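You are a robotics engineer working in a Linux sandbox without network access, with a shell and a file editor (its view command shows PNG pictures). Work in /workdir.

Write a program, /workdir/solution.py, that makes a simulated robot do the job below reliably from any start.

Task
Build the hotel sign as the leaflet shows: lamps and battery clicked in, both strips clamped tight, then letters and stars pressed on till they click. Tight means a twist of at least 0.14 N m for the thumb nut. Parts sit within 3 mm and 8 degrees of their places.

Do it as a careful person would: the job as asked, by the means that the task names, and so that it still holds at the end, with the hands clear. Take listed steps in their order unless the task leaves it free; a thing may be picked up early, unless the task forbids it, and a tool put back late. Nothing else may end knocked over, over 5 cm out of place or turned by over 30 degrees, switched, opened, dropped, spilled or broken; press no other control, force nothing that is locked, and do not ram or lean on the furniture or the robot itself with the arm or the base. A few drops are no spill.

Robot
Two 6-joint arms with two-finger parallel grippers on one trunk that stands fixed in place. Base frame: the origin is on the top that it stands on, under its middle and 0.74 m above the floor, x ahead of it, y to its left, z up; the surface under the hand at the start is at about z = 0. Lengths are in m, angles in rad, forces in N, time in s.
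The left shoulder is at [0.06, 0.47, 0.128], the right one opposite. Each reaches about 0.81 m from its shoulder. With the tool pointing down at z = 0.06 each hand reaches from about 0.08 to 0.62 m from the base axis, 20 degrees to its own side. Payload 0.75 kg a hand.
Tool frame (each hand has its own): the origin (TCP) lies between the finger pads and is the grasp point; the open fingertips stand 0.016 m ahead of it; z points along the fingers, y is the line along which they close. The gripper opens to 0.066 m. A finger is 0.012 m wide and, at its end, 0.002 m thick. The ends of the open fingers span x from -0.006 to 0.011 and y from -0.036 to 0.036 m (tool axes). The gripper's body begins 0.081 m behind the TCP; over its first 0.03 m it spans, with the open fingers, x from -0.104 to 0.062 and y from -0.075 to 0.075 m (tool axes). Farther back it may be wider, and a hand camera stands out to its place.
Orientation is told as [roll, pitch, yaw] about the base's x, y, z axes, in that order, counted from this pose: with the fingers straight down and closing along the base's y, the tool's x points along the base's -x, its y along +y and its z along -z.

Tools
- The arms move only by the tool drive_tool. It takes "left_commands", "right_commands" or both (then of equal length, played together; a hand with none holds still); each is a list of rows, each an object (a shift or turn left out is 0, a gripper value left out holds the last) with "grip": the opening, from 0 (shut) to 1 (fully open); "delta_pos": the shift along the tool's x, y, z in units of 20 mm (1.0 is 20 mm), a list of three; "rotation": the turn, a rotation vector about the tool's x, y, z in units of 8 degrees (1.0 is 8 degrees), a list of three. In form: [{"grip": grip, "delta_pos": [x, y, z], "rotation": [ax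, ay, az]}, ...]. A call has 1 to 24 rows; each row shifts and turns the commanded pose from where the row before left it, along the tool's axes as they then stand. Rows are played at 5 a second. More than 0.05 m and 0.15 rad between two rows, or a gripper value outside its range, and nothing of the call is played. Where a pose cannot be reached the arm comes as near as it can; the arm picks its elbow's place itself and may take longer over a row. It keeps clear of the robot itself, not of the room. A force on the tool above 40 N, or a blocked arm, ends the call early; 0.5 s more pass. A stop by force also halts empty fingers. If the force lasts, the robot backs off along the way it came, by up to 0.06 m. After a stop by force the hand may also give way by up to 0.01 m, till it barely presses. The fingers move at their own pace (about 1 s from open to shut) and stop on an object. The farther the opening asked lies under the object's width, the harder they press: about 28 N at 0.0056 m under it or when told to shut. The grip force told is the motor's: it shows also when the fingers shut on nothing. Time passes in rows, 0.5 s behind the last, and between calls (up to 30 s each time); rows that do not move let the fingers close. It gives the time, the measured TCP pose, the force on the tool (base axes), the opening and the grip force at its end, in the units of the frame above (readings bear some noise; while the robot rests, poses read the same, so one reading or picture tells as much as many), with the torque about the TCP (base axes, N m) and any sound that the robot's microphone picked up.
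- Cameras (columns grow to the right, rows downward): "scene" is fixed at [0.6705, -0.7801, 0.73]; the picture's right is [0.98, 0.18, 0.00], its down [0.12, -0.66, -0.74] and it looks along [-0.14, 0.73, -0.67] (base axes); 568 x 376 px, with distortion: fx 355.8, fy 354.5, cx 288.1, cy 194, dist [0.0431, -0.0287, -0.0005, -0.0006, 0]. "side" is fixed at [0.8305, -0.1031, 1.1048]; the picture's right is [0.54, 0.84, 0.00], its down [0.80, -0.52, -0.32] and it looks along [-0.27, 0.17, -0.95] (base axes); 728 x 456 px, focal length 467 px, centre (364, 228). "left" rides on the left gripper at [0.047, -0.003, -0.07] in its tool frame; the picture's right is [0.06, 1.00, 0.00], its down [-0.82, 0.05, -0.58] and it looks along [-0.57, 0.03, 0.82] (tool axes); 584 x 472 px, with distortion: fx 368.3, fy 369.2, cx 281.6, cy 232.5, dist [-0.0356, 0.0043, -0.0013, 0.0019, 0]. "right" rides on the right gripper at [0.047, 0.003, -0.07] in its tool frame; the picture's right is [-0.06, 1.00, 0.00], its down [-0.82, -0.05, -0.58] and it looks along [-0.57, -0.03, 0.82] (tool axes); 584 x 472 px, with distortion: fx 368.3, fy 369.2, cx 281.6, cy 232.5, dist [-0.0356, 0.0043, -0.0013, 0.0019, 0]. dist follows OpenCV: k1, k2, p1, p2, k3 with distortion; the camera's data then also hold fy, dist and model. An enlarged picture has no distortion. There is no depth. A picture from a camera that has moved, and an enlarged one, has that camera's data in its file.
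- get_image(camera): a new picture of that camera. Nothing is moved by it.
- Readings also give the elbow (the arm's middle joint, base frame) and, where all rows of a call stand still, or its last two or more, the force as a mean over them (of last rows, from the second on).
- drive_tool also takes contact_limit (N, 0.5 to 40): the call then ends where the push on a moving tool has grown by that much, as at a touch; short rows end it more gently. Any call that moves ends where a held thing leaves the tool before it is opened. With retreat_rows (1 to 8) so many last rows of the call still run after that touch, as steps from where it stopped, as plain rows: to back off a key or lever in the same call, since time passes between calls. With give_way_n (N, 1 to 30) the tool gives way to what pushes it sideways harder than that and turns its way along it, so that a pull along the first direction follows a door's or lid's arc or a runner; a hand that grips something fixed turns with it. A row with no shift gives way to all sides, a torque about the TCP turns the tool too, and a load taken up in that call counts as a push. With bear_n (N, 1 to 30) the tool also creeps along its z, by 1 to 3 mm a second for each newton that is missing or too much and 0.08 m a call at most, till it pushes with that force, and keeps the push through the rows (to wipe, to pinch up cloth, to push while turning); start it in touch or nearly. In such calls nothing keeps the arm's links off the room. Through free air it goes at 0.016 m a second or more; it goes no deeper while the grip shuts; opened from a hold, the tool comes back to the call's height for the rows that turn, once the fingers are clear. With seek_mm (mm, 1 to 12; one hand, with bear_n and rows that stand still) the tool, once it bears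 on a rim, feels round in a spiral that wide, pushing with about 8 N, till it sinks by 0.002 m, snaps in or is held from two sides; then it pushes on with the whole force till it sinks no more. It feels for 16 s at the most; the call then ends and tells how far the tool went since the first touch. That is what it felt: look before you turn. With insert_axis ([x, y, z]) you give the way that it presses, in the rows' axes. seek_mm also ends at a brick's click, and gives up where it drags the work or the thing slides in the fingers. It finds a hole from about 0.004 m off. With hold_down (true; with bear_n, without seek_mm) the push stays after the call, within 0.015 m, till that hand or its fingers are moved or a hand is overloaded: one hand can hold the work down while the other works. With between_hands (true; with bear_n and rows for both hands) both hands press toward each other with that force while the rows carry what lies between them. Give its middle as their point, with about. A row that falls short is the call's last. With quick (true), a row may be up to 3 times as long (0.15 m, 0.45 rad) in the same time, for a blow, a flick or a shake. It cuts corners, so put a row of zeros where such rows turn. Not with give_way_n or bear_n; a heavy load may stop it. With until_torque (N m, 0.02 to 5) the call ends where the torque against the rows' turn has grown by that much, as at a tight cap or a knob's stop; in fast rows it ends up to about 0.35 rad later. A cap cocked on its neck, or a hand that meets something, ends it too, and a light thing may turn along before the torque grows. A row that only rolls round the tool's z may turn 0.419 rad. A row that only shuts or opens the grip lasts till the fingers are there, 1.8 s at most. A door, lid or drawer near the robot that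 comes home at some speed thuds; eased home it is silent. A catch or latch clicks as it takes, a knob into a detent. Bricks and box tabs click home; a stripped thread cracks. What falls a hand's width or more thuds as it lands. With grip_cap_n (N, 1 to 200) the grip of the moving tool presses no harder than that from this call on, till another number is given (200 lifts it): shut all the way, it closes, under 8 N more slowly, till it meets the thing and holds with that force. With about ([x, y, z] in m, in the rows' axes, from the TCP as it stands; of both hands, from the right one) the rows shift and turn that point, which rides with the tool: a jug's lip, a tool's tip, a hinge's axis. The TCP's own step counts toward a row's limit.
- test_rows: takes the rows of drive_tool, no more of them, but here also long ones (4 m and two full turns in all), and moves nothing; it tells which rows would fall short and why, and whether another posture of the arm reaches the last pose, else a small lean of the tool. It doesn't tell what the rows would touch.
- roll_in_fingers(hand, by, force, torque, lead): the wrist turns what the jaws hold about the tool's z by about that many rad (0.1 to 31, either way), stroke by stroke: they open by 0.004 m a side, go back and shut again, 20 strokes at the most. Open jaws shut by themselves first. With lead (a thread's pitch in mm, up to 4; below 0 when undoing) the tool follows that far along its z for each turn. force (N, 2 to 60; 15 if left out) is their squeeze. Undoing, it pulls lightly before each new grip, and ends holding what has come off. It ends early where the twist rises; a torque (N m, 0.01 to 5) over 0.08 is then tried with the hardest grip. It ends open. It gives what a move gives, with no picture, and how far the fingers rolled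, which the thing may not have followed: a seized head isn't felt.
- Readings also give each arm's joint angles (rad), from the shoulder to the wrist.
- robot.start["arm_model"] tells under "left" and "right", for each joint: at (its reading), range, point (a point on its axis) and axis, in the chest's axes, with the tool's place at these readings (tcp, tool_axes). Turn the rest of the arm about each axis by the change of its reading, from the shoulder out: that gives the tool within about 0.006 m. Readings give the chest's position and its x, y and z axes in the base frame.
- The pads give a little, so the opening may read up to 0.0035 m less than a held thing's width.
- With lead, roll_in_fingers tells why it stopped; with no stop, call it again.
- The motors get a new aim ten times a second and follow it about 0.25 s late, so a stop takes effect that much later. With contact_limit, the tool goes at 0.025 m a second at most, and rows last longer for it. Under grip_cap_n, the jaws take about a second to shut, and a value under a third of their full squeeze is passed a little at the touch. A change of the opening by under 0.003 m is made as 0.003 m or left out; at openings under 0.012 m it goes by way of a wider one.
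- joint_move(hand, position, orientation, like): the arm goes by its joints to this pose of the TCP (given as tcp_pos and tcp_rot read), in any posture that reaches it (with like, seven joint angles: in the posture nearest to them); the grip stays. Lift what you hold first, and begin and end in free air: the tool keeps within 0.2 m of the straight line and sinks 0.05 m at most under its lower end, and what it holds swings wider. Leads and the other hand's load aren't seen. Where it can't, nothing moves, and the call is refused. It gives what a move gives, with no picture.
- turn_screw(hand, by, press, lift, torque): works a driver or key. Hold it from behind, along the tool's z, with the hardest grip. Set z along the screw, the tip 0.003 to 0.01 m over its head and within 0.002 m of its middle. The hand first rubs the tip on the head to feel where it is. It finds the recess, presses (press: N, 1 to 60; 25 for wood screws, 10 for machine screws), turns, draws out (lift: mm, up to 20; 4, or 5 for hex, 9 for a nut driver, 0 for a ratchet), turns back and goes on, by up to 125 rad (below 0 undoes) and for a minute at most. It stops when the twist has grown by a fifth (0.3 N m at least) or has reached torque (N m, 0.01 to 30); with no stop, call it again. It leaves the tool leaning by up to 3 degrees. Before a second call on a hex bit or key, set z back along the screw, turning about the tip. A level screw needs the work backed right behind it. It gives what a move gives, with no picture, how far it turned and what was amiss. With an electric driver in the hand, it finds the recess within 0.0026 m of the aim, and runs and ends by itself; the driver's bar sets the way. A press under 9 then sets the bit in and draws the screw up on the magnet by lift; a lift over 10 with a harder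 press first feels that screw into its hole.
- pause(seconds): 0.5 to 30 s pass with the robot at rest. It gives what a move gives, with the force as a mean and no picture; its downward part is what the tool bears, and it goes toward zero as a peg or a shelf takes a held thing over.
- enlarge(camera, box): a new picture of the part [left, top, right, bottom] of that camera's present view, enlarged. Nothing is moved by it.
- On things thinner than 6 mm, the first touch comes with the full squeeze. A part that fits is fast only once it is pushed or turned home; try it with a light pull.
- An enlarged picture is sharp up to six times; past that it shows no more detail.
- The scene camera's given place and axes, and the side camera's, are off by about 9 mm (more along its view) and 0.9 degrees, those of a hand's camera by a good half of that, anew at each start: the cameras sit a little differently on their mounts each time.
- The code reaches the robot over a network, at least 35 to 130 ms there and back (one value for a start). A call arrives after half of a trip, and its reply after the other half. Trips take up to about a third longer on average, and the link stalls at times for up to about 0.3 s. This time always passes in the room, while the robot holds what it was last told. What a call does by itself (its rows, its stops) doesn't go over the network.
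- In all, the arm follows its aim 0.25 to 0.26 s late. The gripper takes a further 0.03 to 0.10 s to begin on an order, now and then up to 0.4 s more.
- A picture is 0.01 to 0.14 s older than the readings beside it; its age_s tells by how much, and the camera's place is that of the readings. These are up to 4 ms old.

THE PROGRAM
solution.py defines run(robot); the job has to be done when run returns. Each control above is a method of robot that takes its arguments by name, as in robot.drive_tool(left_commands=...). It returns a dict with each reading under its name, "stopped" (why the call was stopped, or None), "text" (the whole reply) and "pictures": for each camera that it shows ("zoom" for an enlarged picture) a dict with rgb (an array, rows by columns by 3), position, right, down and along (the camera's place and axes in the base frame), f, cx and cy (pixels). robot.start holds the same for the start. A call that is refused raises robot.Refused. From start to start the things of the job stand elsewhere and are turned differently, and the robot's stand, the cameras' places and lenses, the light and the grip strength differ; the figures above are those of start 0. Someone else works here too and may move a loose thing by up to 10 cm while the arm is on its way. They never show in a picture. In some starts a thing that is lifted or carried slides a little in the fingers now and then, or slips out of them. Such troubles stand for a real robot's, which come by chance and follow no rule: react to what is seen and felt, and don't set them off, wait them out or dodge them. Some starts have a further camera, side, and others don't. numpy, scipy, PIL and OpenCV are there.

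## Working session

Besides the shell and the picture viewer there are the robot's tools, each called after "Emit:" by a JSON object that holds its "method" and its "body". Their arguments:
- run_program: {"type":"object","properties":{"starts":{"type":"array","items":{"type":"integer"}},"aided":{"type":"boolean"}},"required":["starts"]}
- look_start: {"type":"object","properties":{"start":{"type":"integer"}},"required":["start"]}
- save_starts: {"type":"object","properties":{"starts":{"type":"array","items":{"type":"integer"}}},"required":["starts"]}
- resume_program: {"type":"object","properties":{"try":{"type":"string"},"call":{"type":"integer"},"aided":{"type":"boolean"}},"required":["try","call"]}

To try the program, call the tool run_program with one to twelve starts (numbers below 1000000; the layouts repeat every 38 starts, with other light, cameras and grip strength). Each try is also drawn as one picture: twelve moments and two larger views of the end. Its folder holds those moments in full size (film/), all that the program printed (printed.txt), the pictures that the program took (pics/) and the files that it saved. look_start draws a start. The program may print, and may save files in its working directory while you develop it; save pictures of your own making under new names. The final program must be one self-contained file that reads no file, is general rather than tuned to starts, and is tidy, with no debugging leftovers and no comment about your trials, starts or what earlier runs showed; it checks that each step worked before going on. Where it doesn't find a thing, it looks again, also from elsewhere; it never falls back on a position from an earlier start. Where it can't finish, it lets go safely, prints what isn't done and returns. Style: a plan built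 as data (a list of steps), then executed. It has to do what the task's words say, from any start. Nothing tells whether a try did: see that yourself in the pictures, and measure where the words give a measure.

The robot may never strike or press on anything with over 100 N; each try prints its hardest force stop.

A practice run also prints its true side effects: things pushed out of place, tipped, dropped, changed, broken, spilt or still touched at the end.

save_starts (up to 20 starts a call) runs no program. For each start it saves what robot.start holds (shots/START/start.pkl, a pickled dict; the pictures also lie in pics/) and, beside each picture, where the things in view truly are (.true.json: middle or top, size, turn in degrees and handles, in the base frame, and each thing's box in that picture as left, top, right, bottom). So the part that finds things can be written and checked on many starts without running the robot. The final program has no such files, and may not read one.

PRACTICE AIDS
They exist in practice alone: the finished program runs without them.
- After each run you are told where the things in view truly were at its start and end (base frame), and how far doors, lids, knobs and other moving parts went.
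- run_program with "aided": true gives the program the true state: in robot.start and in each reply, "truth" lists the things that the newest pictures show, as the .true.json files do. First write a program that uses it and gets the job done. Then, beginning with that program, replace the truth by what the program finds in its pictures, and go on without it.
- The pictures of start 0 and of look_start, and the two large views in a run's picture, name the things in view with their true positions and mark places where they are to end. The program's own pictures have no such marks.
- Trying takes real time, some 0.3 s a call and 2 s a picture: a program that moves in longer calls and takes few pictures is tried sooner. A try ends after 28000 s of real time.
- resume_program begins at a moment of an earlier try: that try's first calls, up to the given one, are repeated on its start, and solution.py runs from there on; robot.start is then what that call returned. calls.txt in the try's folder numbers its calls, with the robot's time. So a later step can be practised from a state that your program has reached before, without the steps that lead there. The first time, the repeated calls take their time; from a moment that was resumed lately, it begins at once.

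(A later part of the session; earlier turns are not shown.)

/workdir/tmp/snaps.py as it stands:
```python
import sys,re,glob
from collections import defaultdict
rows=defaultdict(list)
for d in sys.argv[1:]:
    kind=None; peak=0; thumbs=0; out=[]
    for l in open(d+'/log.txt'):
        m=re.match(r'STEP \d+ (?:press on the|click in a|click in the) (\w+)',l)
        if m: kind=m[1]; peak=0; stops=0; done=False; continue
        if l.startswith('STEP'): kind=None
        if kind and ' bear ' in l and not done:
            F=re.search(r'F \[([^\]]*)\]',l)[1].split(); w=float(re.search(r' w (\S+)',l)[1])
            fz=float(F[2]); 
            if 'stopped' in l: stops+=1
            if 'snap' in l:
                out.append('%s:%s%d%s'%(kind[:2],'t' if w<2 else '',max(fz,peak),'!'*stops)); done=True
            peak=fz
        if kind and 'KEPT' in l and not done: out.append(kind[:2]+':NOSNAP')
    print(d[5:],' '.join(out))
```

Emit:
{"method": "run_program", "body": {"starts": [20,23,24,26,27,31,33]}}

```text
start 20: the program ran to its end; ended at 1395 s after 1019 calls; force stops 0; side effects: none; picture: runs/030_start20/film.png
truly, at the start (base frame, m): light box case middle [0.533, 0.02, 0.024], turned 165.0 degrees; letter strip middle [0.53, -0.343, 0.022], turned 180.0 degrees; star strip middle [0.53, -0.425, 0.022], turned 180.0 degrees; clamp bar middle [0.46, -0.279, 0.02], turned 90.0 degrees; clamp bar middle [0.493, -0.222, 0.019], turned 78.0 degrees; lamp module middle [0.37, 0.274, 0.011], turned -33.0 degrees; lamp module middle [0.454, 0.424, 0.012], turned -109.0 degrees; lamp module middle [0.375, 0.428, 0.009], turned -157.0 degrees; lamp module middle [0.343, 0.333, 0.007], turned -14.0 degrees; battery pack middle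 [0.585, -0.255, 0.014], turned 90.0 degrees; thumb nut middle [0.637, -0.283, 0.013], turned -155.0 degrees; thumb nut middle [0.642, -0.244, 0.013], turned 86.0 degrees; h-shaped letter middle [0.567, 0.295, 0.013], turned 90.0 degrees; o-shaped letter middle [0.655, 0.221, 0.013], turned 57.0 degrees; t-shaped letter middle [0.642, 0.375, 0.013], turned 90.0 degrees; e-shaped letter middle [0.438, 0.216, 0.013], turned 176.0 degrees
truly, at the end (base frame, m): light box case middle [0.398, -0.005, 0.024], turned -87.0 degrees; letter strip middle [0.364, -0.007, 0.028], turned -87.0 degrees; star strip middle [0.433, -0.004, 0.028], turned -87.0 degrees; clamp bar middle [0.392, 0.125, 0.031], turned -87.0 degrees; clamp bar middle [0.405, -0.136, 0.031], turned -87.0 degrees; lamp module middle [0.359, 0.069, 0.013], turned 93.0 degrees; lamp module middle [0.363, -0.007, 0.013], turned -87.0 degrees; lamp module middle [0.432, 0.026, 0.013], turned 93.0 degrees; lamp module middle [0.367, -0.083, 0.013], turned 93.0 degrees; battery pack middle [0.436, -0.066, 0.014], turned 93.0 degrees; thumb nut middle [0.392, 0.125, 0.042], turned 64.0 degrees; thumb nut middle [0.405, -0.136, 0.042], turned 166.0 degrees; h-shaped letter middle [0.359, 0.085, 0.034], turned -87.0 degrees; o-shaped letter middle [0.362, 0.039, 0.034], turned 93.0 degrees; t-shaped letter middle [0.364, -0.007, 0.034], turned -88.0 degrees; e-shaped letter middle [0.366, -0.053, 0.034], turned -87.0 degrees
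lay on a clamp bar: the bar has slipped
press on the E: the E isn't where it was
DONE

start 23: the program ran to its end; ended at 1518 s after 1152 calls; force stops 0; side effects: none; picture: runs/030_start23/film.png
truly, at the start (base frame, m): light box case middle [0.531, -0.078, 0.024], turned 16.0 degrees; letter strip middle [0.53, -0.443, 0.022], turned 180.0 degrees; star strip middle [0.53, -0.525, 0.022], turned -180.0 degrees; clamp bar middle [0.46, -0.379, 0.02], turned 90.0 degrees; clamp bar middle [0.429, -0.32, 0.019], turned -90.0 degrees; lamp module middle [0.389, 0.092, 0.013], turned -166.0 degrees; lamp module middle [0.375, 0.235, 0.011], turned -161.0 degrees; lamp module middle [0.443, 0.307, 0.013], turned 138.0 degrees; lamp module middle [0.517, 0.329, 0.011], turned -64.0 degrees; battery pack middle [0.569, -0.342, 0.014], turned 136.0 degrees; thumb nut middle [0.65, -0.38, 0.013], turned 90.0 degrees; thumb nut middle [0.664, -0.337, 0.013], turned -137.0 degrees; h-shaped letter middle [0.567, 0.195, 0.013], turned 90.0 degrees; o-shaped letter middle [0.642, 0.115, 0.013], turned 90.0 degrees; t-shaped letter middle [0.642, 0.275, 0.013], turned 90.0 degrees; e-shaped letter middle [0.535, 0.143, 0.013], turned 3.0 degrees
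truly, at the end (base frame, m): light box case middle [0.4, -0.084, 0.024], turned 96.0 degrees; letter strip middle [0.435, -0.08, 0.028], turned 96.0 degrees; star strip middle [0.364, -0.089, 0.028], turned 96.0 degrees; clamp bar middle [0.386, 0.046, 0.031], turned -84.0 degrees; clamp bar middle [0.413, -0.215, 0.031], turned -83.0 degrees; lamp module middle [0.368, -0.118, 0.013], turned -84.0 degrees; lamp module middle [0.443, -0.156, 0.013], turned -83.0 degrees; lamp module middle [0.434, -0.08, 0.013], turned -84.0 degrees; lamp module middle [0.426, -0.005, 0.013], turned 96.0 degrees; battery pack middle [0.358, -0.026, 0.014], turned -84.0 degrees; thumb nut middle [0.414, -0.214, 0.042], turned -179.0 degrees; thumb nut middle [0.385, 0.046, 0.042], turned -100.0 degrees; h-shaped letter middle [0.445, -0.172, 0.034], turned -83.0 degrees; o-shaped letter middle [0.44, -0.126, 0.034], turned -84.0 degrees; t-shaped letter middle [0.435, -0.08, 0.034], turned 96.0 degrees; e-shaped letter middle [0.43, -0.034, 0.034], turned 96.0 degrees
click in a lamp: the lamp isn't where it was
DONE

start 24: the program ran to its end; ended at 1630 s after 1235 calls; force stops 0; side effects: none; picture: runs/030_start24/film.png
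truly, at the start (base frame, m): light box case middle [0.556, -0.152, 0.024], turned 15.0 degrees; letter strip middle [0.53, -0.443, 0.022], turned 180.0 degrees; star strip middle [0.53, -0.525, 0.022], turned 180.0 degrees; clamp bar middle [0.46, -0.379, 0.02], turned 90.0 degrees; clamp bar middle [0.46, -0.327, 0.02], turned 90.0 degrees; lamp module middle [0.377, 0.144, 0.012], turned 73.0 degrees; lamp module middle [0.427, 0.329, 0.01], turned 169.0 degrees; lamp module middle [0.351, 0.314, 0.007], turned -36.0 degrees; lamp module middle [0.51, 0.311, 0.013], turned 120.0 degrees; battery pack middle [0.585, -0.355, 0.014], turned 90.0 degrees; thumb nut middle [0.65, -0.38, 0.013], turned 90.0 degrees; thumb nut middle [0.671, -0.34, 0.013], turned 8.0 degrees; h-shaped letter middle [0.567, 0.195, 0.013], turned 90.0 degrees; o-shaped letter middle [0.65, 0.104, 0.013], turned 150.0 degrees; t-shaped letter middle [0.642, 0.275, 0.013], turned 90.0 degrees; e-shaped letter middle [0.69, 0.327, 0.011], turned 88.0 degrees
truly, at the end (base frame, m): light box case middle [0.428, -0.086, 0.024], turned -90.0 degrees; letter strip middle [0.393, -0.086, 0.028], turned -91.0 degrees; star strip middle [0.462, -0.085, 0.028], turned -90.0 degrees; clamp bar middle [0.429, 0.045, 0.031], turned 90.0 degrees; clamp bar middle [0.427, -0.216, 0.031], turned -90.0 degrees; lamp module middle [0.392, -0.085, 0.013], turned 90.0 degrees; lamp module middle [0.463, -0.056, 0.013], turned 90.0 degrees; lamp module middle [0.393, -0.009, 0.013], turned 90.0 degrees; lamp module middle [0.392, -0.161, 0.013], turned -90.0 degrees; battery pack middle [0.462, -0.148, 0.014], turned -91.0 degrees; thumb nut middle [0.428, 0.045, 0.042], turned 114.0 degrees; thumb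 nut middle [0.427, -0.217, 0.042], turned 169.0 degrees; h-shaped letter middle [0.393, 0.006, 0.034], turned 89.0 degrees; o-shaped letter middle [0.393, -0.04, 0.034], turned -91.0 degrees; t-shaped letter middle [0.393, -0.086, 0.034], turned -91.0 degrees; e-shaped letter middle [0.392, -0.132, 0.034], turned -91.0 degrees
DONE

start 26: the program ran to its end; ended at 1466 s after 1116 calls; force stops 0; side effects: none; picture: runs/030_start26/film.png
truly, at the start (base frame, m): light box case middle [0.517, -0.085, 0.024], turned 2.0 degrees; letter strip middle [0.53, -0.443, 0.022], turned 180.0 degrees; star strip middle [0.53, -0.525, 0.022], turned 180.0 degrees; clamp bar middle [0.46, -0.379, 0.02], turned 90.0 degrees; clamp bar middle [0.46, -0.327, 0.02], turned 90.0 degrees; lamp module middle [0.428, 0.128, 0.013], turned -62.0 degrees; lamp module middle [0.441, 0.303, 0.013], turned -103.0 degrees; lamp module middle [0.482, 0.327, 0.011], turned 97.0 degrees; lamp module middle [0.373, 0.242, 0.011], turned -74.0 degrees; battery pack middle [0.601, -0.371, 0.014], turned -95.0 degrees; thumb nut middle [0.542, -0.392, 0.013], turned -97.0 degrees; thumb nut middle [0.643, -0.362, 0.013], turned 173.0 degrees; h-shaped letter middle [0.576, 0.223, 0.013], turned 99.0 degrees; o-shaped letter middle [0.654, 0.1, 0.013], turned -142.0 degrees; t-shaped letter middle [0.652, 0.25, 0.013], turned -86.0 degrees; e-shaped letter middle [0.566, 0.166, 0.013], turned 60.0 degrees
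truly, at the end (base frame, m): light box case middle [0.437, -0.093, 0.024], turned -90.0 degrees; letter strip middle [0.402, -0.094, 0.028], turned -90.0 degrees; star strip middle [0.471, -0.094, 0.028], turned -90.0 degrees; clamp bar middle [0.438, -0.224, 0.031], turned -90.0 degrees; clamp bar middle [0.436, 0.038, 0.031], turned 90.0 degrees; lamp module middle [0.472, -0.063, 0.013], turned -90.0 degrees; lamp module middle [0.402, -0.17, 0.013], turned 90.0 degrees; lamp module middle [0.402, -0.094, 0.013], turned 91.0 degrees; lamp module middle [0.401, -0.018, 0.013], turned 90.0 degrees; battery pack middle [0.472, -0.155, 0.014], turned -90.0 degrees; thumb nut middle [0.436, 0.038, 0.042], turned -93.0 degrees; thumb nut middle [0.438, -0.224, 0.042], turned 66.0 degrees; h-shaped letter middle [0.402, -0.002, 0.034], turned 90.0 degrees; o-shaped letter middle [0.402, -0.048, 0.034], turned -90.0 degrees; t-shaped letter middle [0.402, -0.094, 0.034], turned -90.0 degrees; e-shaped letter middle [0.403, -0.14, 0.034], turned -89.0 degrees
put on a thumb nut: the nut isn't where it was
press on the L: the L isn't where it was
DONE

start 27: the program ran to its end; ended at 1626 s after 1198 calls; force stops 0; side effects: none; picture: runs/030_start27/film.png
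truly, at the start (base frame, m): light box case middle [0.548, 0.084, 0.024], turned 175.0 degrees; letter strip middle [0.53, -0.293, 0.022], turned 180.0 degrees; star strip middle [0.53, -0.375, 0.022], turned 180.0 degrees; clamp bar middle [0.429, -0.224, 0.019], turned 88.0 degrees; clamp bar middle [0.46, -0.177, 0.02], turned 90.0 degrees; lamp module middle [0.539, 0.211, 0.011], turned -105.0 degrees; lamp module middle [0.445, 0.359, 0.013], turned 101.0 degrees; lamp module middle [0.392, 0.348, 0.013], turned -31.0 degrees; lamp module middle [0.348, 0.409, 0.007], turned -2.0 degrees; battery pack middle [0.565, -0.172, 0.014], turned 161.0 degrees; thumb nut middle [0.65, -0.23, 0.013], turned 90.0 degrees; thumb nut middle [0.65, -0.178, 0.013], turned 90.0 degrees; h-shaped letter middle [0.603, 0.355, 0.013], turned 38.0 degrees; o-shaped letter middle [0.67, 0.28, 0.013], turned 7.0 degrees; t-shaped letter middle [0.642, 0.425, 0.013], turned 90.0 degrees; e-shaped letter middle [0.538, 0.317, 0.013], turned -8.0 degrees
truly, at the end (base frame, m): light box case middle [0.466, 0.0, 0.024], turned -91.0 degrees; letter strip middle [0.432, 0.002, 0.028], turned -92.0 degrees; star strip middle [0.501, 0.0, 0.028], turned -92.0 degrees; clamp bar middle [0.463, -0.13, 0.031], turned -92.0 degrees; clamp bar middle [0.47, 0.131, 0.031], turned -92.0 degrees; lamp module middle [0.501, 0.029, 0.013], turned -91.0 degrees; lamp module middle [0.433, 0.077, 0.013], turned -92.0 degrees; lamp module middle [0.429, -0.075, 0.013], turned 89.0 degrees; lamp module middle [0.431, 0.001, 0.013], turned 89.0 degrees; battery pack middle [0.499, -0.063, 0.014], turned 88.0 degrees; thumb nut middle [0.469, 0.131, 0.042], turned 41.0 degrees; thumb nut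 middle [0.463, -0.131, 0.042], turned 52.0 degrees; h-shaped letter middle [0.434, 0.094, 0.034], turned -92.0 degrees; o-shaped letter middle [0.433, 0.048, 0.034], turned -92.0 degrees; t-shaped letter middle [0.432, 0.002, 0.034], turned -92.0 degrees; e-shaped letter middle [0.43, -0.044, 0.034], turned -92.0 degrees
press on the star: the star has slipped
press on the star: the star doesn't get into a hand that reaches its place
press on the star: the star isn't where it was
DONE

start 31: the program ran to its end; ended at 1335 s after 1017 calls; force stops 0; side effects: none; picture: runs/030_start31/film.png
truly, at the start (base frame, m): light box case middle [0.53, -0.161, 0.024], turned -15.0 degrees; letter strip middle [0.53, -0.443, 0.022], turned 180.0 degrees; star strip middle [0.53, -0.525, 0.022], turned 180.0 degrees; clamp bar middle [0.444, -0.369, 0.02], turned -92.0 degrees; clamp bar middle [0.46, -0.327, 0.02], turned 90.0 degrees; lamp module middle [0.401, 0.142, 0.013], turned 17.0 degrees; lamp module middle [0.469, 0.29, 0.013], turned 126.0 degrees; lamp module middle [0.395, 0.306, 0.013], turned 101.0 degrees; lamp module middle [0.341, 0.253, 0.007], turned 162.0 degrees; battery pack middle [0.585, -0.355, 0.014], turned 90.0 degrees; thumb nut middle [0.674, -0.38, 0.013], turned 1.0 degrees; thumb nut middle [0.626, -0.375, 0.013], turned 115.0 degrees; h-shaped letter middle [0.563, 0.207, 0.013], turned -25.0 degrees; o-shaped letter middle [0.644, 0.062, 0.012], turned -16.0 degrees; t-shaped letter middle [0.646, 0.3, 0.013], turned 36.0 degrees; e-shaped letter middle [0.547, 0.117, 0.013], turned -18.0 degrees
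truly, at the end (base frame, m): light box case middle [0.372, -0.096, 0.024], turned -82.0 degrees; letter strip middle [0.338, -0.101, 0.028], turned -82.0 degrees; star strip middle [0.407, -0.091, 0.028], turned -82.0 degrees; clamp bar middle [0.354, 0.033, 0.031], turned -82.0 degrees; clamp bar middle [0.392, -0.225, 0.031], turned -82.0 degrees; lamp module middle [0.402, -0.061, 0.013], turned 99.0 degrees; lamp module middle [0.326, -0.026, 0.013], turned -81.0 degrees; lamp module middle [0.348, -0.176, 0.013], turned -82.0 degrees; lamp module middle [0.337, -0.101, 0.013], turned -82.0 degrees; battery pack middle [0.416, -0.152, 0.014], turned -82.0 degrees; thumb nut middle [0.391, -0.225, 0.042], turned -94.0 degrees; thumb nut middle [0.353, 0.034, 0.042], turned -156.0 degrees; h-shaped letter middle [0.324, -0.01, 0.034], turned 99.0 degrees; o-shaped letter middle [0.331, -0.056, 0.034], turned 98.0 degrees; t-shaped letter middle [0.338, -0.101, 0.034], turned -82.0 degrees; e-shaped letter middle [0.345, -0.147, 0.034], turned -81.0 degrees
press on the star: the star has slipped
DONE

start 33: the program ran to its end; ended at 1680 s after 1291 calls; force stops 0; side effects: none; picture: runs/030_start33/film.png
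truly, at the start (base frame, m): light box case middle [0.537, -0.093, 0.024], turned -15.0 degrees; letter strip middle [0.53, -0.443, 0.022], turned 180.0 degrees; star strip middle [0.53, -0.525, 0.022], turned 180.0 degrees; clamp bar middle [0.46, -0.379, 0.02], turned 90.0 degrees; clamp bar middle [0.429, -0.343, 0.019], turned 90.0 degrees; lamp module middle [0.454, 0.172, 0.013], turned -128.0 degrees; lamp module middle [0.342, 0.247, 0.007], turned 97.0 degrees; lamp module middle [0.397, 0.236, 0.013], turned -105.0 degrees; lamp module middle [0.348, 0.326, 0.007], turned -54.0 degrees; battery pack middle [0.56, -0.331, 0.014], turned 126.0 degrees; thumb nut middle [0.631, -0.388, 0.013], turned 135.0 degrees; thumb nut middle [0.65, -0.328, 0.013], turned 90.0 degrees; h-shaped letter middle [0.567, 0.195, 0.013], turned 90.0 degrees; o-shaped letter middle [0.643, 0.061, 0.011], turned -130.0 degrees; t-shaped letter middle [0.601, 0.298, 0.013], turned -158.0 degrees; e-shaped letter middle [0.419, 0.061, 0.011], turned 5.0 degrees
truly, at the end (base frame, m): light box case middle [0.499, -0.095, 0.024], turned -100.0 degrees; letter strip middle [0.464, -0.089, 0.028], turned -100.0 degrees; star strip middle [0.534, -0.1, 0.028], turned -100.0 degrees; clamp bar middle [0.521, 0.034, 0.031], turned -100.0 degrees; clamp bar middle [0.477, -0.224, 0.031], turned 80.0 degrees; lamp module middle [0.451, -0.164, 0.013], turned 80.0 degrees; lamp module middle [0.464, -0.089, 0.013], turned -99.0 degrees; lamp module middle [0.476, -0.014, 0.013], turned 80.0 degrees; lamp module middle [0.538, -0.071, 0.013], turned -99.0 degrees; battery pack middle [0.523, -0.162, 0.014], turned 80.0 degrees; thumb nut middle [0.52, 0.035, 0.042], turned -88.0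 degrees; thumb nut middle [0.477, -0.224, 0.042], turned -8.0 degrees; h-shaped letter middle [0.479, 0.002, 0.034], turned 80.0 degrees; o-shaped letter middle [0.471, -0.043, 0.034], turned 81.0 degrees; t-shaped letter middle [0.464, -0.089, 0.034], turned -99.0 degrees; e-shaped letter middle [0.456, -0.134, 0.034], turned -100.0 degrees
tighten that nut: no hand can turn the nut where it is
tighten that nut: no hand can turn the nut where it is
DONE
```

```bash
cd /workdir; export PYTHONPATH=$PYTHONPATH:.; for s in 20 23 24 26 27 31 33; do echo "== $s"; grep "^STEP" runs/030_start$s/log.txt | awk '{for(i=1;i<=NF;i++) if($i=="call") c=$(i+1); if(NR>1) printf "%s:%d ", k, c-p; p=c; k=$2}'; echo; grep -n "!!!" runs/030_start$s/log.txt; done; python3 tmp/snaps.py runs/030_start*/ | tail -30
```

```text
== 20
0:42 1:73 2:27 3:31 4:27 5:31 6:0 7:35 8:44 9:36 10:65 11:60 12:48 13:62 14:34 15:66 16:0 17:28 18:47 19:46 20:43 21:50 22:30 23:37 24:56 
445:!!! TROUBLE in see_load the bar has slipped v147
831:!!! TROUBLE in see_thing the E isn't where it was v261
== 23
0:46 1:65 2:57 3:63 4:34 5:45 6:0 7:36 8:23 9:33 10:36 11:44 12:34 13:71 14:40 15:79 16:0 17:50 18:71 19:46 20:68 21:57 22:51 23:51 24:51 
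172:!!! TROUBLE in see_thing the lamp isn't where it was v050
== 24
0:48 1:69 2:45 3:31 4:49 5:51 6:0 7:35 8:27 9:29 10:62 11:47 12:36 13:69 14:36 15:79 16:14 17:30 18:50 19:73 20:84 21:51 22:29 23:146 24:44 
== 26
0:48 1:89 2:32 3:44 4:48 5:29 6:14 7:38 8:27 9:27 10:49 11:33 12:29 13:82 14:38 15:66 16:18 17:29 18:42 19:47 20:52 21:67 22:31 23:80 24:55 
611:!!! TROUBLE in see_thing the nut isn't where it was v185
831:!!! REFUSED joint_move it found no way there; nothing moved
906:!!! TROUBLE in see_thing the L isn't where it was v262
== 27
0:42 1:31 2:34 3:27 4:36 5:33 6:38 7:31 8:32 9:34 10:57 11:35 12:48 13:62 14:33 15:64 16:16 17:37 18:29 19:46 20:57 21:44 22:48 23:156 24:127 
957:!!! TROUBLE in see_load the star has slipped v292
1160:!!! TROUBLE in fetch the star doesn't get into a hand that reaches its place v351
1183:!!! TROUBLE in see_thing the star isn't where it was v356
== 31
0:40 1:38 2:25 3:26 4:48 5:31 6:0 7:43 8:34 9:28 10:54 11:35 12:34 13:67 14:53 15:70 16:0 17:31 18:58 19:33 20:58 21:71 22:27 23:26 24:86 
1000:!!! TROUBLE in pick the star has slipped v296
== 33
0:43 1:56 2:43 3:48 4:46 5:49 6:0 7:42 8:35 9:33 10:70 11:33 12:50 13:136 14:73 15:106 16:50 17:25 18:47 19:61 20:46 21:63 22:34 23:52 24:49 
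576:!!! TROUBLE in tighten no hand can turn the nut where it is v182
775:!!! TROUBLE in tighten no hand can turn the nut where it is v236
030_start20/ la:21 la:30 la:15 la:24 ba:20 H:19 O:21 T:25 E:21 L:24 st:9 st:21 st:24
030_start23/ la:21 la:28 la:14 la:16 ba:23 H:29 O:30 T:19 E:26 L:23 st:19 st:19 st:t8
030_start24/ la:16 la:14 la:19 la:27 ba:24 H:18 O:8 T:28 E:18 L:24 st:10 st:20 st:22
030_start26/ la:30 la:21 la:18 la:19 ba:23 H:20 O:16 T:27 E:19 L:23 st:7 st:16 st:19
030_start27/ la:29 la:18 la:24 la:22 ba:19 H:22 O:16 T:18 E:20 L:16 st:8 st:33 st:7
030_start31/ la:18 la:14 la:19 la:15 ba:22 H:21 O:16 T:15 E:13 L:17 st:11 st:11 st:14
030_start33/ la:24 la:20 la:21 la:14 ba:29 H:21 O:25 T:24 E:24 L:25 st:9 st:18 st:21
```

```bash
cd /workdir && for s in 20 23 24 26 27 31 33; do echo "== $s"; awk '/TEASE/{p=1} /KEPT/{p=0} p' runs/030_start$s/log.txt | grep -E "TEASE|SCRUB|sight| rub | sink " | cut -c1-130 | awk '/TEASE/{print; next} /SCRUB/{print prev; print; n=1; next} /rub/{r++; next} /sight/{prev=$0; if(n){print "   rubs",r,$0; n=0; r=0}}' | cut -c1-90; done
```

```text
== 20
  TEASE [-0.   1.8]
  TEASE [-0.9  1.6]
  sight 0.84 rel [-0.9  1.6 11.1  0.7  0.4  0.2] K [ 1.4 -0.1 18.9] case 0.76 [409.7  -6. 
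  SCRUB [0.7 0.1]
   rubs 2   sight 0.81 rel [ 0.7  0.9  4.9  0.7 -0.5  0.2] K [ 1.5 -0.1 19. ] case 0.68 [4
== 23
  TEASE [-1.1 -1.4]
  sight 0.76 rel [-1.1 -1.7  9.1  0.2 -0.5  0.3] K [ 0.9 -0.2 21.9] case 0.55 [411.8 -87.9
  SCRUB [ 0.4 -0.6]
   rubs 1   sight 0.75 rel [ 0.7  0.6  3.5  1.5 -0.7  0.8] K [ 1.1 -0.1 21.8] case 0.56 [4
  TEASE [1.6 0.9]
== 24
  TEASE [ 1.6 -0.7]
  TEASE [-1.8  0.1]
  sight 0.69 rel [-2.2 -0.1 10.6 -0.2  0.2  0.4] K [ 3.4 -0.2 19.5] case 0.70 [421.3 -89.5
  SCRUB [-0.6  0.4]
   rubs 3   sight 0.62 rel [-0.2  1.5  4.  -1.3  0.3  0.9] K [ 3.4 -0.  19.2] case 0.65 [4
== 26
  TEASE [-1.7 -0.5]
  sight 0.69 rel [-0.1 -0.   8.7 -0.4  0.5  0.1] K [-0.3  0.  18.4] case 0.83 [434.2 -89.5
  SCRUB [-0.5 -0.5]
   rubs 1   sight 0.71 rel [ 0.2  0.2  5.  -0.9  0.5  0.5] K [ 0.1 -0.  18.6] case 0.80 [4
  TEASE [-0.3 -1.8]
  sight 0.74 rel [ 0.  -2.2  9.9 -0.7 -0.6  0.1] K [ 2.8 -0.1 18.4] case 0.69 [427.1 -86.1
  SCRUB [-0.1 -0.7]
   rubs 1   sight 0.64 rel [ 0.8  1.4  4.8 -0.8 -1.2  1.1] K [ 2.9 -0.1 18.2] case 0.71 [4
== 27
  TEASE [-1.8  0.3]
  TEASE [-0.3  1.8]
  sight 0.85 rel [ 0.1  2.4 11.6  0.8 -1.   0. ] K [ 0.8  0.1 19.5] case 0.78 [449.5   3.6
  SCRUB [-0.1  0.7]
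   rubs 1   sight 0.86 rel [-0.7 -0.5  5.5 -0.8 -0.6  0.8] K [ 0.9  0.1 19.5] case 0.76 [4
== 31
  TEASE [-1.3  1.3]
  TEASE [ 1.5 -1.1]
  sight 0.72 rel [ 0.8 -2.2 11.1 -0.7 -1.1  1. ] K [ 3.3  0.1 18.9] case 0.79 [384.  -91.4
  SCRUB [-0.7 -0.1]
   rubs 4   sight 0.70 rel [ 0.1 -2.2 11.   0.1 -0.6  0.2] K [ 3.5  0.1 18.7] case 0.78 [3
== 33
  TEASE [-1.6 -0.9]
  sight 0.77 rel [-1.9 -1.  10.7 -0.   0.4 -0.1] K [-0.9  0.1 20.2] case 0.79 [501.2 -99.2
  SCRUB [0.2 0.7]
   rubs 1   sight 0.80 rel [ 0.2  0.2  4.4  0.5 -0.9  0.7] K [-0.9  0.1 20.2] case 0.81 [5
  TEASE [-1.7 -0.5]
  sight 0.86 rel [-1.2 -0.6 11.8 -0.3  0.9  0.5] K [ 8.5  0.1 17.1] case 0.71 [ 607.6 -213
  SCRUB [ 0.2 -0.7]
   rubs 4   sight 0.88 rel [ 3.2 -2.3 12.   0.3 -0.7  0.1] K [ 8.5  0.1 17. ] case 0.70 [ 
  sight 0.86 rel [-2.   0.5 11.9  1.7  2.2  0.6] K [ 8.5  0.1 17. ] case 0.69 [ 606.1 -214
  SCRUB [ 0.6 -0.3]
   rubs 4   sight 0.87 rel [ 4.2 -3.5 11.9  2.1  0.1  0.1] K [ 8.4  0.1 17. ] case 0.69 [ 
  sight 0.87 rel [-1.1  1.8 12.   4.   2.5  0.5] K [ 8.3  0.1 16.9] case 0.68 [ 605.6 -216
  SCRUB [-0.2 -0.7]
   rubs 1   sight 0.84 rel [1.4 0.4 5.8 1.5 1.2 0.6] K [ 8.1  0.1 16.8] case 0.68 [ 606.1 
```

```bash
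cd /workdir && ls -la --time-style=full-iso runs/030_start33/ | sed -n 1,8p; ls -la --time-style=full-iso runs/030_start33/step01.pkl runs/030_start33/step25.pkl solution.py; sed -n 425,470p runs/030_start20/log.txt | cut -c1-230
```

```text
total 145112
drwxr-xr-x  4 agent agent   36864 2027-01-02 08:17:19.245063466 +0000 .
drwxr-xr-x 97 agent agent    4096 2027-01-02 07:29:14.516958031 +0000 ..
-rw-r--r--  1 agent agent   29905 1970-01-01 00:00:00.000000000 +0000 calls.txt
drwxr-xr-x  2 agent agent    4096 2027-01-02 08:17:19.133063462 +0000 film
-rw-r--r--  1 agent agent 1645858 1970-01-01 00:00:00.000000000 +0000 film.png
-rw-r--r--  1 agent agent  172110 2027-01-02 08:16:30.545964244 +0000 log.txt
drwxr-xr-x  2 agent agent   36864 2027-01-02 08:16:08.390742034 +0000 pics
-rw-r--r-- 1 agent agent   8723 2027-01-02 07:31:07.169624019 +0000 runs/030_start33/step01.pkl
-rw-r--r-- 1 agent agent   9003 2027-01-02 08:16:29.160631346 +0000 runs/030_start33/step25.pkl
-rw-r--r-- 1 agent agent 131107 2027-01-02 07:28:07.001571188 +0000 solution.py
     l grip #408 t 465.0 tip [402.  123.1  31.9] dq [-2  0  0  3 -2 -2] lag [  0  -5   8   5 -10  -5] F [ 2.9 -3.5  1.3] Mz 0.05 w 35.0 0.1  
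     l glide #409 t 466.2 tip [397.7 124.   75.4] dq [ -7 -66 -50 -16 116  24] lag [ -1 -45 -13  -4   2   8] F [ 0.3  0.  -5.7] Mz -0.05 w 35.0 0.2  
     l grip #410 t 467.6 tip [397.9 123.5  76.9] dq [ 0 -2 -2 -1  1  6] lag [ -1 -43 -11  -3   1   2] F [ 1.7 -1.7 -3.7] Mz 0.0 w 65.9 0.0  
  laid rel [0.1 0.  0.8 0.4 0.2 0.2] case 0.90 [407.2  -6.5   0.  -87.4   0.1] v142
  KEPT bar [-130.9    0.    27.     0.2    0. ] v143
STEP 11 lay on a clamp bar call 411 t 467.6 cpu 75 MB 245
  route bar [ 493 -225   15   80   15] ('right', 'lean', 14, 'open', 35, 'tip', [0, 0, -2], 'elbow 1.30')
     l jump #412 t 470.1 tip [372.4 449.9 220.1] dq [ 817 -522  176 -246  498 1260] lag [  6 -29   0  -9   5   8] F [ 8.3 -0.3  2.7] Mz 0.02 w 65.9 0.0  
     r jump #413 t 471.5 tip [ 489.4 -239.    95.2] dq [ 326  546 -279  231 -371  719] lag [  6  -1 -17   1  -5   6] F [-8.3 -3.7 -0.9] Mz 0.09 w 35.0 0.0  
     r grip #414 t 473.1 tip [ 489.7 -238.5   94.9] dq [ 0  2 -2  2  0  0] lag [  6  -3 -15  -1  -5   6] F [-3.7 -1.6 -1.2] Mz -0.08 w 65.9 0.0  
  thing 0.95 [ 500.  -223.    12.    78.     9.1] change [ 2.3 -6.4 -4.1 -2.2 15.4 -0.5] v144
  route bar [ 500 -223   12   78    9] ('right', 'lean', -17, 'open', 35, 'tip', [0, 0, 2], 'elbow 1.34')
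     r jump #416 t 474.8 tip [ 483.7 -218.4   84.7] dq [ 234   -6   49 -487  -82  450] lag [  2 -38   4  -6  -9   2] F [9.  5.9 0. ] Mz -0.06 w 65.9 0.1  
  thing 0.97 [ 500.6 -221.2   14.3   78.2    9.2] change [ 1.9 -0.6  2.3 -0.1 -3.   0. ] v145
     r glide #418 t 476.1 tip [ 499.6 -221.5   46.6] dq [ -40   46   63   21 -170  -22] lag [ -3   0   1   0 -10   0] F [1.1 1.5 3.5] Mz -0.07 w 65.9 0.1  
  thing 0.98 [ 500.5 -220.7   13.3   78.3    9.1] change [ 0.5  0.4 -1.   0.   0.3  0. ] v146
     r grip #420 t 477.5 tip [ 499.5 -222.    45. ] dq [-2  2  2  3 -3  0] lag [-1 -2 -1 -3 -7  0] F [0.9 1.4 3.1] Mz -0.02 w 35.0 0.1  
     r glide #421 t 478.5 tip [ 499.7 -220.8   15.3] dq [  4  50  24 -19 -63  26] lag [  2  -4   5  -7 -12   8] F [1.6 1.4 3.2] Mz -0.06 w 35.0 0.0  
     r grip #422 t 479.6 tip [ 499.4 -220.5   15. ] dq [ 3  0  2 -7 -2  9] lag [ -1  -4   3   0 -10  -1] F [1.1 0.4 4.2] Mz -0.07 w 19.0 27.2  
     r glide #423 t 481.5 tip [ 490.6 -219.3   76.6] dq [  12 -105  -49   26  149  -32] lag [  0 -24  -4   0   0   0] F [4.6 2.8 2. ] Mz -0.07 w 0.0 20.9 stopped in row 4 (right hand): the held thing left the tool; the commanded p
!!! TROUBLE in see_load the bar has slipped v147
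     r grip #424 t 482.4 tip [ 490.6 -219.3   76.6] dq [0 0 0 0 0 0] lag [  0 -24  -4   0   0   0] F [3.7 2.  1.4] Mz -0.03 w 0.0 21.3  
     r grip #425 t 483.8 tip [ 490.6 -219.3   76.6] dq [0 0 0 0 0 0] lag [  0 -24  -4   0   0   0] F [1.5 0.7 0.8] Mz 0.0 w 16.0 0.1  
     r jump #426 t 485.2 tip [347.9 -60.7 144.1] dq [ 351  131 -471  229  535 -731] lag [  3  -8  -9   7   1 -10] F [ -7.1 -10.1  -4.6] Mz 0.0 w 16.0 0.0  
     r grip #427 t 487.0 tip [346.9 -60.1 144.7] dq [ 2  0 -2  1  2 -4] lag [ 1 -8 -7  6 -1 -6] F [1.1 1.7 1.1] Mz 0.01 w 65.5 0.1  
   case 0.85 [410.7  -6.4   0.1 -87.    0.1] err [ 0.9  0.5 -0.2 -2.2 -2.6  1.6] v148
     r jump #429 t 489.0 tip [ 403.  -234.6  151.6] dq [-363 -298  438    6 -105  143] lag [ -2 -40   6   2  -9   8] F [8.3 5.5 1.8] Mz 0.03 w 65.5 0.1  
  find {'bar': 1} bar 0.92/1.16 [ 500 -225   12   83   10]
  shots v149
     r jump #431 t 491.8 tip [ 458.6 -240.   133.6] dq [ -75  284 -368    0  229 -322] lag [ -5  -3 -15   1   5  -9] F [-10.5  -5.3  -4.1] Mz -0.03 w 65.5 0.0  
  confirm bar True 0.96 [ 497.1 -225.4   12.4   82.4    9.3] v150
  route bar [ 497 -225   12   82    9] ('right', 'lean', 9, 'open', 35, 'tip', [0, 0, 2], 'elbow 1.31')
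     r jump #433 t 494.7 tip [ 489.8 -224.7   82.5] dq [   47   -80   303  -116  -487 -2399] lag [  0 -40   0   2  -4  -7] F [ 8.5  5.5 -0.4] Mz -0.06 w 65.5 0.0  
  thing 0.97 [ 497.  -223.    12.8   82.6    8.3] change [ 2.4  0.3  0.5  1.  -0.6  0.2] v151
     r glide #435 t 496.0 tip [ 496.1 -222.9   43.8] dq [ -12   58   39   16 -105  -17] lag [ -4  -1   4   6 -10  -7] F [2.  1.  3.1] Mz -0.02 w 65.5 0.1  
  thing 0.97 [ 496.  -222.9   12.7   82.9    8.1] change [-0.1  1.  -0.   0.2  0.2  0.3] v152
     r grip #437 t 497.4 tip [ 495.8 -223.8   41.7] dq [-2  3  2  2 -1 -2] lag [-2 -4  2  4 -9 -5] F [0.4 0.9 3.1] Mz -0.02 w 34.6 0.1  
     r glide #438 t 498.4 tip [ 495.4 -223.9   13.7] dq [  2  40  33  -9 -68   9] lag [ 1 -4  3  4 -9 -3] F [1.5 1.  3.5] Mz 0.01 w 34.6 0.1  
     r grip #439 t 499.5 tip [ 495.2 -224.    12.7] dq [0 2 0 0 0 0] lag [ 1 -6  3  4 -9 -3] F [-0.1 -0.1  4.3] Mz 0.0 w 19.0 27.3  
     r glide #440 t 500.9 tip [ 492.2 -223.    75.6] dq [  7 -82 -86   4 171 -12] lag [  1 -50   2   6  -5  -3] F [-0.4 -1.  -5.7] Mz 0.02 w 19.0 27.5  
  load 0.86 K [ 3.5 -0.1 17. ] v153
  onward 0.1 ([418, -137, 27, -87, 0], 'SEAT', 'lean', 1, 'elbow 1.19') tip [-0.  -0.5  1.5] firm [0.]
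     r jump #443 t 507.2 tip [ 417.7 -140.2  110. ] dq [ 166    9 -141  122  202 3082] lag [  3  -7 -12   3   3   7] F [-7.7 -7.2 -2.8] Mz 0.04 w 19.0 27.2  
  sight 0.83 rel [ 3.7 -0.7 84.9  0.7  0.2  0.1] K [ 3.6 -0.1 16.7] case 0.87 [411.4  -5.5  -0.3 -86.5   0.3] v154
     r glide #445 t 509.1 tip [ 418.1 -135.7   66.2] dq [   5   56   64    7 -105    2] lag [ 0 -6  2  0 -5  3] F [1.5 0.9 3.5] Mz 0.06 w 19.0 27.2  
  sight 0.86 rel [-0.7 -0.3 39.1 -0.1 -0.2 -0. ] K [ 3.7 -0.1 16.6] case 0.91 [410.4  -5.6   0.3 -86.4   0.4] v155
```

```bash
cd /workdir && awk '/^STEP 23/{p=1} /^STEP 25/{p=0} p' runs/030_start27/log.txt | grep -v "^     " | cut -c1-200
```

```text
STEP 23 press on the star call 914 t 1294.3 cpu 137 MB 275
  route star [466 269   7  17   1] ('left', 'lean', 22, 'open', 47, 'tip', [-3, 0, 5], 'elbow 1.56')
  thing 0.82 [463.9 274.3   8.   17.    0.1] change [-0.4  5.3  1.2  0.2 -0.6 -0.3] v285
  thing 0.83 [464.1 273.2   8.3  16.8   0.1] change [-0.1 -1.1  0.3  0.   0.2 -0.2] v286
  load 0.79 K [-2.7 -2.7 23.2] v287
  onward 3.4 ([550, 330, 6, 20, 0], 'REST', 'lean', 27, 'elbow 1.25') tip [-3.2 -1.6  9.9] firm [inf]
  route star [549 331   6  20   0] ('left', 'lean', 22, 'open', 47, 'tip', [-3, 0, 5], 'elbow 1.24')
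  thing 0.86 [548.3 331.9   6.9  20.4   0.2] change [-0.5  0.9  1.1  0.   0.2  0.6] v288
  thing 0.87 [549.2 331.1   7.3  20.3   0.2] change [ 0.6 -1.1  0.4  0.2 -0.1 -0.1] v289
  load 0.81 K [ 2.4 -3.  20. ] v290
  onward 1.2 ([493, 56, 27, 47, 0], 'SEAT', 'lean', 18, 'elbow 0.89') tip [-2.7  1.   4.8] firm [0.]
  sight 0.70 rel [ 5.4 15.9 82.  -0.8 -0.2 -0.4] K [ 2.6 -2.9 19.8] case 0.73 [459.3  60.5  -0.2 -96.7   0.3] v291
!!! TROUBLE in see_load the star has slipped v292
   case 0.73 [460.1  59.1   0.  -96.8   0.1] err [-0.2  0.3 -0.3  0.7  0.5  1.2] v293
  find {'star': 1} star 0.80/1.00 [475  36  28  18   1]
  shots v294
  confirm star True 0.78 [475.2  34.5  24.8  18.2   1.5] v295
  route star [475  34  25  18   2] ('left', 'lean', 22, 'open', 47, 'tip', [-1, -3, 5], 'elbow 0.95')
  thing 0.86 [476.6  33.   30.5  17.5   6.3] change [ 0.8 -1.9  5.7 -4.2  2.2 -0.7] v296
  thing 0.85 [475.1  33.6  28.1  17.7   1.9] change [-1.1  1.3 -2.4  4.9 -1.4  0.3] v297
  load 0.82 K [-0.9 -2.9 17.7] v298
  onward 0.9 ([495, 55, 27, -25, 0], 'SEAT', 'lean', 29, 'elbow 1.10') tip [ 0.9 -4.   4.5] firm [0.]
  sight 0.77 rel [-16.2  16.2  65.5   0.6   0.9  -0.5] K [-0.9 -2.9 18. ] case 0.70 [460.2  58.8  -0.  -96.9   0. ] v299
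  sight 0.81 rel [-1.   1.4 24.6  0.2 -0.4 -0. ] K [-0.9 -2.9 18. ] case 0.70 [459.8  58.2   0.  -97.2   0.4] v300
  sight 0.80 rel [-0.8  0.5 11.7  0.3 -0.6 -0.4] K [-0.8 -3.  18. ] case 0.67 [459.9  58.   -0.  -97.    0.4] v301
  sight 0.77 rel [-0.7  0.1 11.8 -0.  -1.1 -0.3] K [-0.7 -3.  18.1] case 0.68 [460.   58.    0.  -97.1   0.3] v302
  sight 0.80 rel [ 0.   0.3 12.5 -0.  -1.3  0. ] K [-0.8 -3.  18.1] case 0.68 [460.5  57.9   0.1 -97.2   0.2] v303
  sight 0.79 rel [ 0.3  0.2 12.7  0.1 -1.3 -0.1] K [-0.7 -3.1 18. ] case 0.68 [460.6  57.8  -0.  -97.2   0.2] v304
  sight 0.78 rel [ 0.7  0.2 13.2  0.  -1.5 -0.2] K [-0.7 -3.1 17.9] case 0.68 [460.7  57.8  -0.  -97.2   0.2] v305
  sight 0.80 rel [ 0.2  0.1  8.5  0.  -1.2 -0.2] K [-0.6 -3.1 17.8] case 0.68 [460.5  57.8   0.1 -97.3   0.2] v306
  sight 0.78 rel [ 0.   0.1  8.6  0.1 -1.6 -0.3] K [-0.6 -3.1 17.8] case 0.68 [460.5  58.1  -0.1 -97.2   0.3] v307
  sight 0.80 rel [-0.5  1.2  9.6  0.4 -1.4 -0.2] K [-0.6 -3.1 17.9] case 0.67 [460.5  58.   -0.1 -97.2   0.2] v308
  sight 0.77 rel [-0.6 -0.1 10.5  0.1 -1.5 -0.1] K [-0.7 -3.  18. ] case 0.67 [461.   57.9   0.3 -97.2   0.1] v309
  sight 0.77 rel [ 0.6 -0.  10.8  0.2 -1.6  0.1] K [-0.7 -3.  18.1] case 0.68 [460.4  58.2  -0.1 -97.2   0.1] v310
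  sight 0.80 rel [ 0.8 -0.4  8.2  0.1 -1.6  0.1] K [-0.7 -3.1 18.1] case 0.68 [460.3  57.7  -0.2 -97.2   0.2] v311
  sight 0.79 rel [ 0.7 -0.3  8.3  0.1 -1.5  0.1] K [-0.7 -3.1 18.1] case 0.67 [460.2  57.8  -0.1 -97.3   0.1] v312
  sight 0.82 rel [ 0.5  1.3  8.6  0.4 -1.5 -0.1] K [-0.7 -3.1 18. ] case 0.67 [460.8  58.1   0.2 -97.2   0.1] v313
  sight 0.80 rel [ 0.1 -0.2  8.6  0.1 -1.5  0.1] K [-0.7 -3.1 18.1] case 0.68 [461.1  58.    0.  -97.2   0.1] v314
  sight 0.77 rel [ 0.2  0.1  8.3 -0.1 -1.4 -0. ] K [-0.7 -3.1 18.1] case 0.67 [460.6  57.5   0.1 -97.3   0.1] v315
  sight 0.77 rel [ 0.2  0.1  8.3 -0.2 -1.4 -0. ] K [-0.7 -3.1 18. ] case 0.67 [460.9  58.   -0.1 -97.2   0.1] v316
  sight 0.82 rel [-0.1  0.5  8.9  0.1 -1.6 -0.1] K [-0.6 -3.1 17.9] case 0.67 [460.8  58.1  -0.1 -97.2   0.1] v317
  sight 0.82 rel [-0.   1.1  9.4  0.3 -1.9 -0.2] K [-0.6 -3.1 17.9] case 0.68 [461.   57.7   0.3 -97.2   0.2] v318
  sight 0.82 rel [-0.1  1.7  8.3  0.3 -1.6  0.2] K [-0.6 -3.1 17.9] case 0.68 [460.9  57.9   0.1 -97.3   0.1] v319
  sight 0.86 rel [-0.1  1.5  8.   0.3 -1.8  0.5] K [-0.4 -3.3 17.8] case 0.67 [460.9  58.2  -0.1 -97.3   0.1] v320
  sight 0.86 rel [-0.1  1.6 11.3  0.3 -1.9  0.5] K [-0.4 -3.3 17.7] case 0.68 [460.6  57.6  -0.  -97.3   0.1] v321
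  sight 0.83 rel [ 0.2 -1.5 12.8 -0.6 -2.3 -0. ] K [-0.3 -3.2 17.7] case 0.68 [461.   57.5  -0.1 -97.2   0. ] v322
  sight 0.83 rel [ 0.3 -1.5 13.  -0.6 -2.3 -0. ] K [-0.3 -3.2 17.7] case 0.68 [461.3  57.9  -0.1 -97.3   0. ] v323
  sight 0.86 rel [ 0.6 -0.7  8.5 -0.6 -2.2 -0. ] K [-0.3 -3.2 17.7] case 0.67 [460.6  57.6   0.1 -97.4   0.1] v324
  sight 0.86 rel [ 0.6 -0.7  8.4 -0.5 -2.2 -0.2] K [-0.3 -3.2 17.7] case 0.67 [460.7  57.4  -0.1 -97.3   0.1] v325
  sight 0.82 rel [ 0.6  0.3  8.8 -0.4 -2.3 -0.5] K [-0.2 -3.3 17.5] case 0.67 [461.4  57.9   0.3 -97.3   0.1] v326
  sight 0.86 rel [-0.9  1.4 10.3 -0.1 -1.6  0.1] K [-0.2 -3.2 17.5] case 0.68 [461.3  57.9  -0.1 -97.3   0.2] v327
  sight 0.86 rel [ 0.2  0.5 12.2 -0.3 -1.6  0. ] K [-0.2 -3.2 17.6] case 0.68 [461.4  57.7  -0.1 -97.3   0.1] v328
  sight 0.83 rel [ 0.7  0.   8.5 -0.4 -1.5  0.1] K [-0.2 -3.2 17.6] case 0.67 [461.1  57.6   0.2 -97.4   0.1] v329
  sight 0.84 rel [ 0.8  0.1  8.6 -0.5 -1.7 -0. ] K [-0.2 -3.2 17.6] case 0.68 [461.1  57.2   0.1 -97.3   0.2] v330
  sight 0.87 rel [ 0.6  0.9  8.7 -0.3 -1.6 -0.1] K [-0.2 -3.2 17.6] case 0.66 [461.3  57.3  -0.1 -97.3   0. ] v331
  sight 0.84 rel [ 1.2 -0.5  9.7 -0.5 -1.9 -0.1] K [-0.2 -3.2 17.6] case 0.68 [461.3  57.2   0.2 -97.4   0.2] v332
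  sight 0.86 rel [ 0.9 -1.4  8.5 -0.9 -1.7 -0.2] K [-0.2 -3.2 17.5] case 0.67 [461.1  57.6  -0.4 -97.3   0.1] v333
  sight 0.86 rel [ 0.5 -1.9  8.6 -0.9 -1.9 -0.3] K [-0.1 -3.2 17.5] case 0.69 [461.8  57.8   0.  -97.3   0.3] v334
  sight 0.86 rel [ 0.4 -1.6 10.9 -1.1 -2.  -0.4] K [-0.1 -3.2 17.5] case 0.68 [461.9  57.8   0.  -97.3   0.1] v335
  sight 0.87 rel [-0.3 -0.6 10.4 -1.  -1.8  0. ] K [-0.1 -3.1 17.6] case 0.67 [461.4  57.7   0.1 -97.3   0.1] v336
  sight 0.87 rel [-1.2  0.8  3.6 -1.  -0.8  0. ] K [-0.1 -3.1 17.4] case 0.66 [461.5  58.1  -0.1 -97.3   0.1] v337
  KEPT star [ 0. 35. 27. 72.  0.] v338
STEP 24 press on the star call 1070 t 1477.1 cpu 162 MB 275
  route star [531 403   6  64   0] ('left', 'lean', 37, 'open', 47, 'tip', [-4, -1, 6], 'elbow 1.79')
  thing 0.76 [532.5 406.9   5.7  63.1   1.3] change [ 3.8 -0.2 -0.3 -0.1  1.3 -1.1] v339
  thing 0.71 [532.1 406.4   2.8  63.2   0.7] change [-0.5  0.1 -2.9  0.3 -0.6  0.1] v340
  load 0.80 K [-3.  -1.5 18.3] v341
  onward 7.0 ([550, 380, 6, 20, 0], 'REST', 'lean', 42, 'elbow 1.31') tip [-2.9 -2.6  6.6] firm [0.]
  route star [549 381   6  20   0] ('left', 'lean', 37, 'open', 47, 'tip', [-4, -1, 6], 'elbow 1.28')
  thing 0.70 [550.2 382.    4.8  20.    0.2] change [ 1.6  0.6 -0.9  0.1  0.  -0. ] v342
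  thing 0.69 [549.4 380.8   4.1  20.4   0.8] change [-1.2 -0.9 -0.7 -0.8  0.5  0.5] v343
  load 0.82 K [-2.7 -1.9 20. ] v344
  onward 6.9 ([550, 380, 6, 20, 0], 'REST', 'lean', 40, 'elbow 1.28') tip [-2.7 -1.5  7.7] firm [0.4]
  route star [548 380   6  20   0] ('left', 'lean', 37, 'open', 47, 'tip', [-4, -1, 6], 'elbow 1.28')
  thing 0.70 [550.  382.2   5.1  20.6   0.3] change [ 2.2  1.6 -0.6  0.3  0.1  0.6] v345
  thing 0.69 [549.1 380.9   4.5  20.9   0.8] change [-1.3 -0.9 -0.7 -0.9  0.4  0.3] v346
  load 0.80 K [-3.2 -2.4 19.5] v347
  onward 6.9 ([550, 380, 6, 20, 0], 'REST', 'lean', 41, 'elbow 1.24') tip [-3.1 -1.9  7.8] firm [0.4]
  route star [549 380   6  20   0] ('left', 'lean', 37, 'open', 47, 'tip', [-4, -1, 6], 'elbow 1.28')
  thing 0.68 [549.3 382.4   5.6  20.9   0.3] change [ 1.5  2.1 -0.2  0.2 -0.3  1.3] v348
  thing 0.73 [549.  380.8   5.   21.    0.4] change [-0.8 -1.5 -0.6 -0.5  0.6  0.1] v349
  load 0.56 K [ 5.4 -0.3 25.8] v350
  onward 5.5 ([492, 18, 27, 53, 0], 'REST', 'lean', 30, 'elbow 1.02') tip [3.3 5.5 8.2] firm [inf]
!!! TROUBLE in fetch the star doesn't get into a hand that reaches its place v351
   case 0.73 [460.5  57.2  -0.  -97.6   0. ] err [-0.2  0.4 -0.4  0.7  0.3  1.9] v352
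  shots v353
  DRAG [460  57   0 -98   0] ('->', [462, -1, 0, -93, 0], 'left', [-95, -35, 23], 'lean', 8, 4)
   case 0.67 [460.   57.6   0.6 -97.2   0.4] err [-0.2  0.5 -0.6  0.9  0.6  1.6] v354
   case 0.68 [466.3   1.    0.  -91.8   0.1] err [-0.3  0.3 -0.4  1.1  0.8  0.9] v355
  DRAG [466   1   0 -92   0] None
  route star [494  16  27  53   0] ('right', 'lean', 33, 'open', 47, 'tip', [3, -1, 6], 'elbow 0.65')
!!! TROUBLE in see_thing the star isn't where it was v356
   case 0.68 [463.9  -0.   -0.  -91.7   0.1] err [-0.2  0.2 -0.4  0.2  0.7  0.9] v357
  find {'star': 1} star 0.77/1.00 [500 -37  27  61   1]
  shots v358
  confirm star True 0.85 [508.8 -29.6  29.8  60.6  11. ] v359
  route star [509 -30  30  61  11] ('right', 'lean', 22, 'open', 47, 'tip', [2, -2, 5], 'elbow 0.71')
  thing 0.84 [503.7 -33.5  26.9  60.3   0.8] change [-6.2  2.8 -1.6  5.1  9.  -0.2] v360
  route star [504 -34  27  60   1] ('right', 'lean', 28, 'open', 47, 'tip', [3, -1, 5], 'elbow 0.66')
  thing 0.85 [503.5 -34.8  29.3  61.    1.3] change [-1.3 -0.4  2.4  2.  -0.2  0.7] v361
  thing 0.93 [502.5 -33.8  29.4  60.9   0.2] change [ 0.5  1.3  0.1 -1.   0.5 -0.1] v362
  load 0.92 K [ 2.3 -2.6 17.7] v363
  onward 0.6 ([497, -61, 27, 52, 0], 'SEAT', 'lean', 28, 'elbow 0.99') tip [ 1.7 -2.   2.8] firm [0.]
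  sight 0.93 rel [-25.7  -8.   65.1   0.1  -0.7   0.8] K [ 2.3 -2.6 17.7] case 0.65 [468.5   4.4  -0.8 -91.4   1.3] v364
  sight 0.93 rel [-1.2 -1.5 26.2 -0.1  1.4 -0.1] K [ 2.3 -2.7 17.7] case 0.62 [467.9   4.6  -0.3 -91.3   0.3] v365
  sight 0.94 rel [-1.7 -0.3 12.1 -0.7  0.4  0. ] K [ 2.2 -2.7 17.7] case 0.59 [468.    5.2  -0.2 -91.1   0.5] v366
  sight 0.94 rel [-0.8  0.7 12.3 -0.4  0.   0.1] K [ 2.2 -2.7 17.6] case 0.59 [468.    5.6  -0.3 -91.    0.5] v367
  sight 0.94 rel [ 0.7 -0.4 12.4 -0.8 -0.4 -0. ] K [ 2.2 -2.7 17.6] case 0.60 [468.4   5.9  -0.3 -91.    0.5] v368
  sight 0.96 rel [-0.3  0.6  2.9 -0.9  0.5  0. ] K [ 2.2 -2.7 17.5] case 0.59 [469.1   5.7   0.2 -91.    0.6] v369
  KEPT star [ 60.  35.  27. 144.   0.] v370
```

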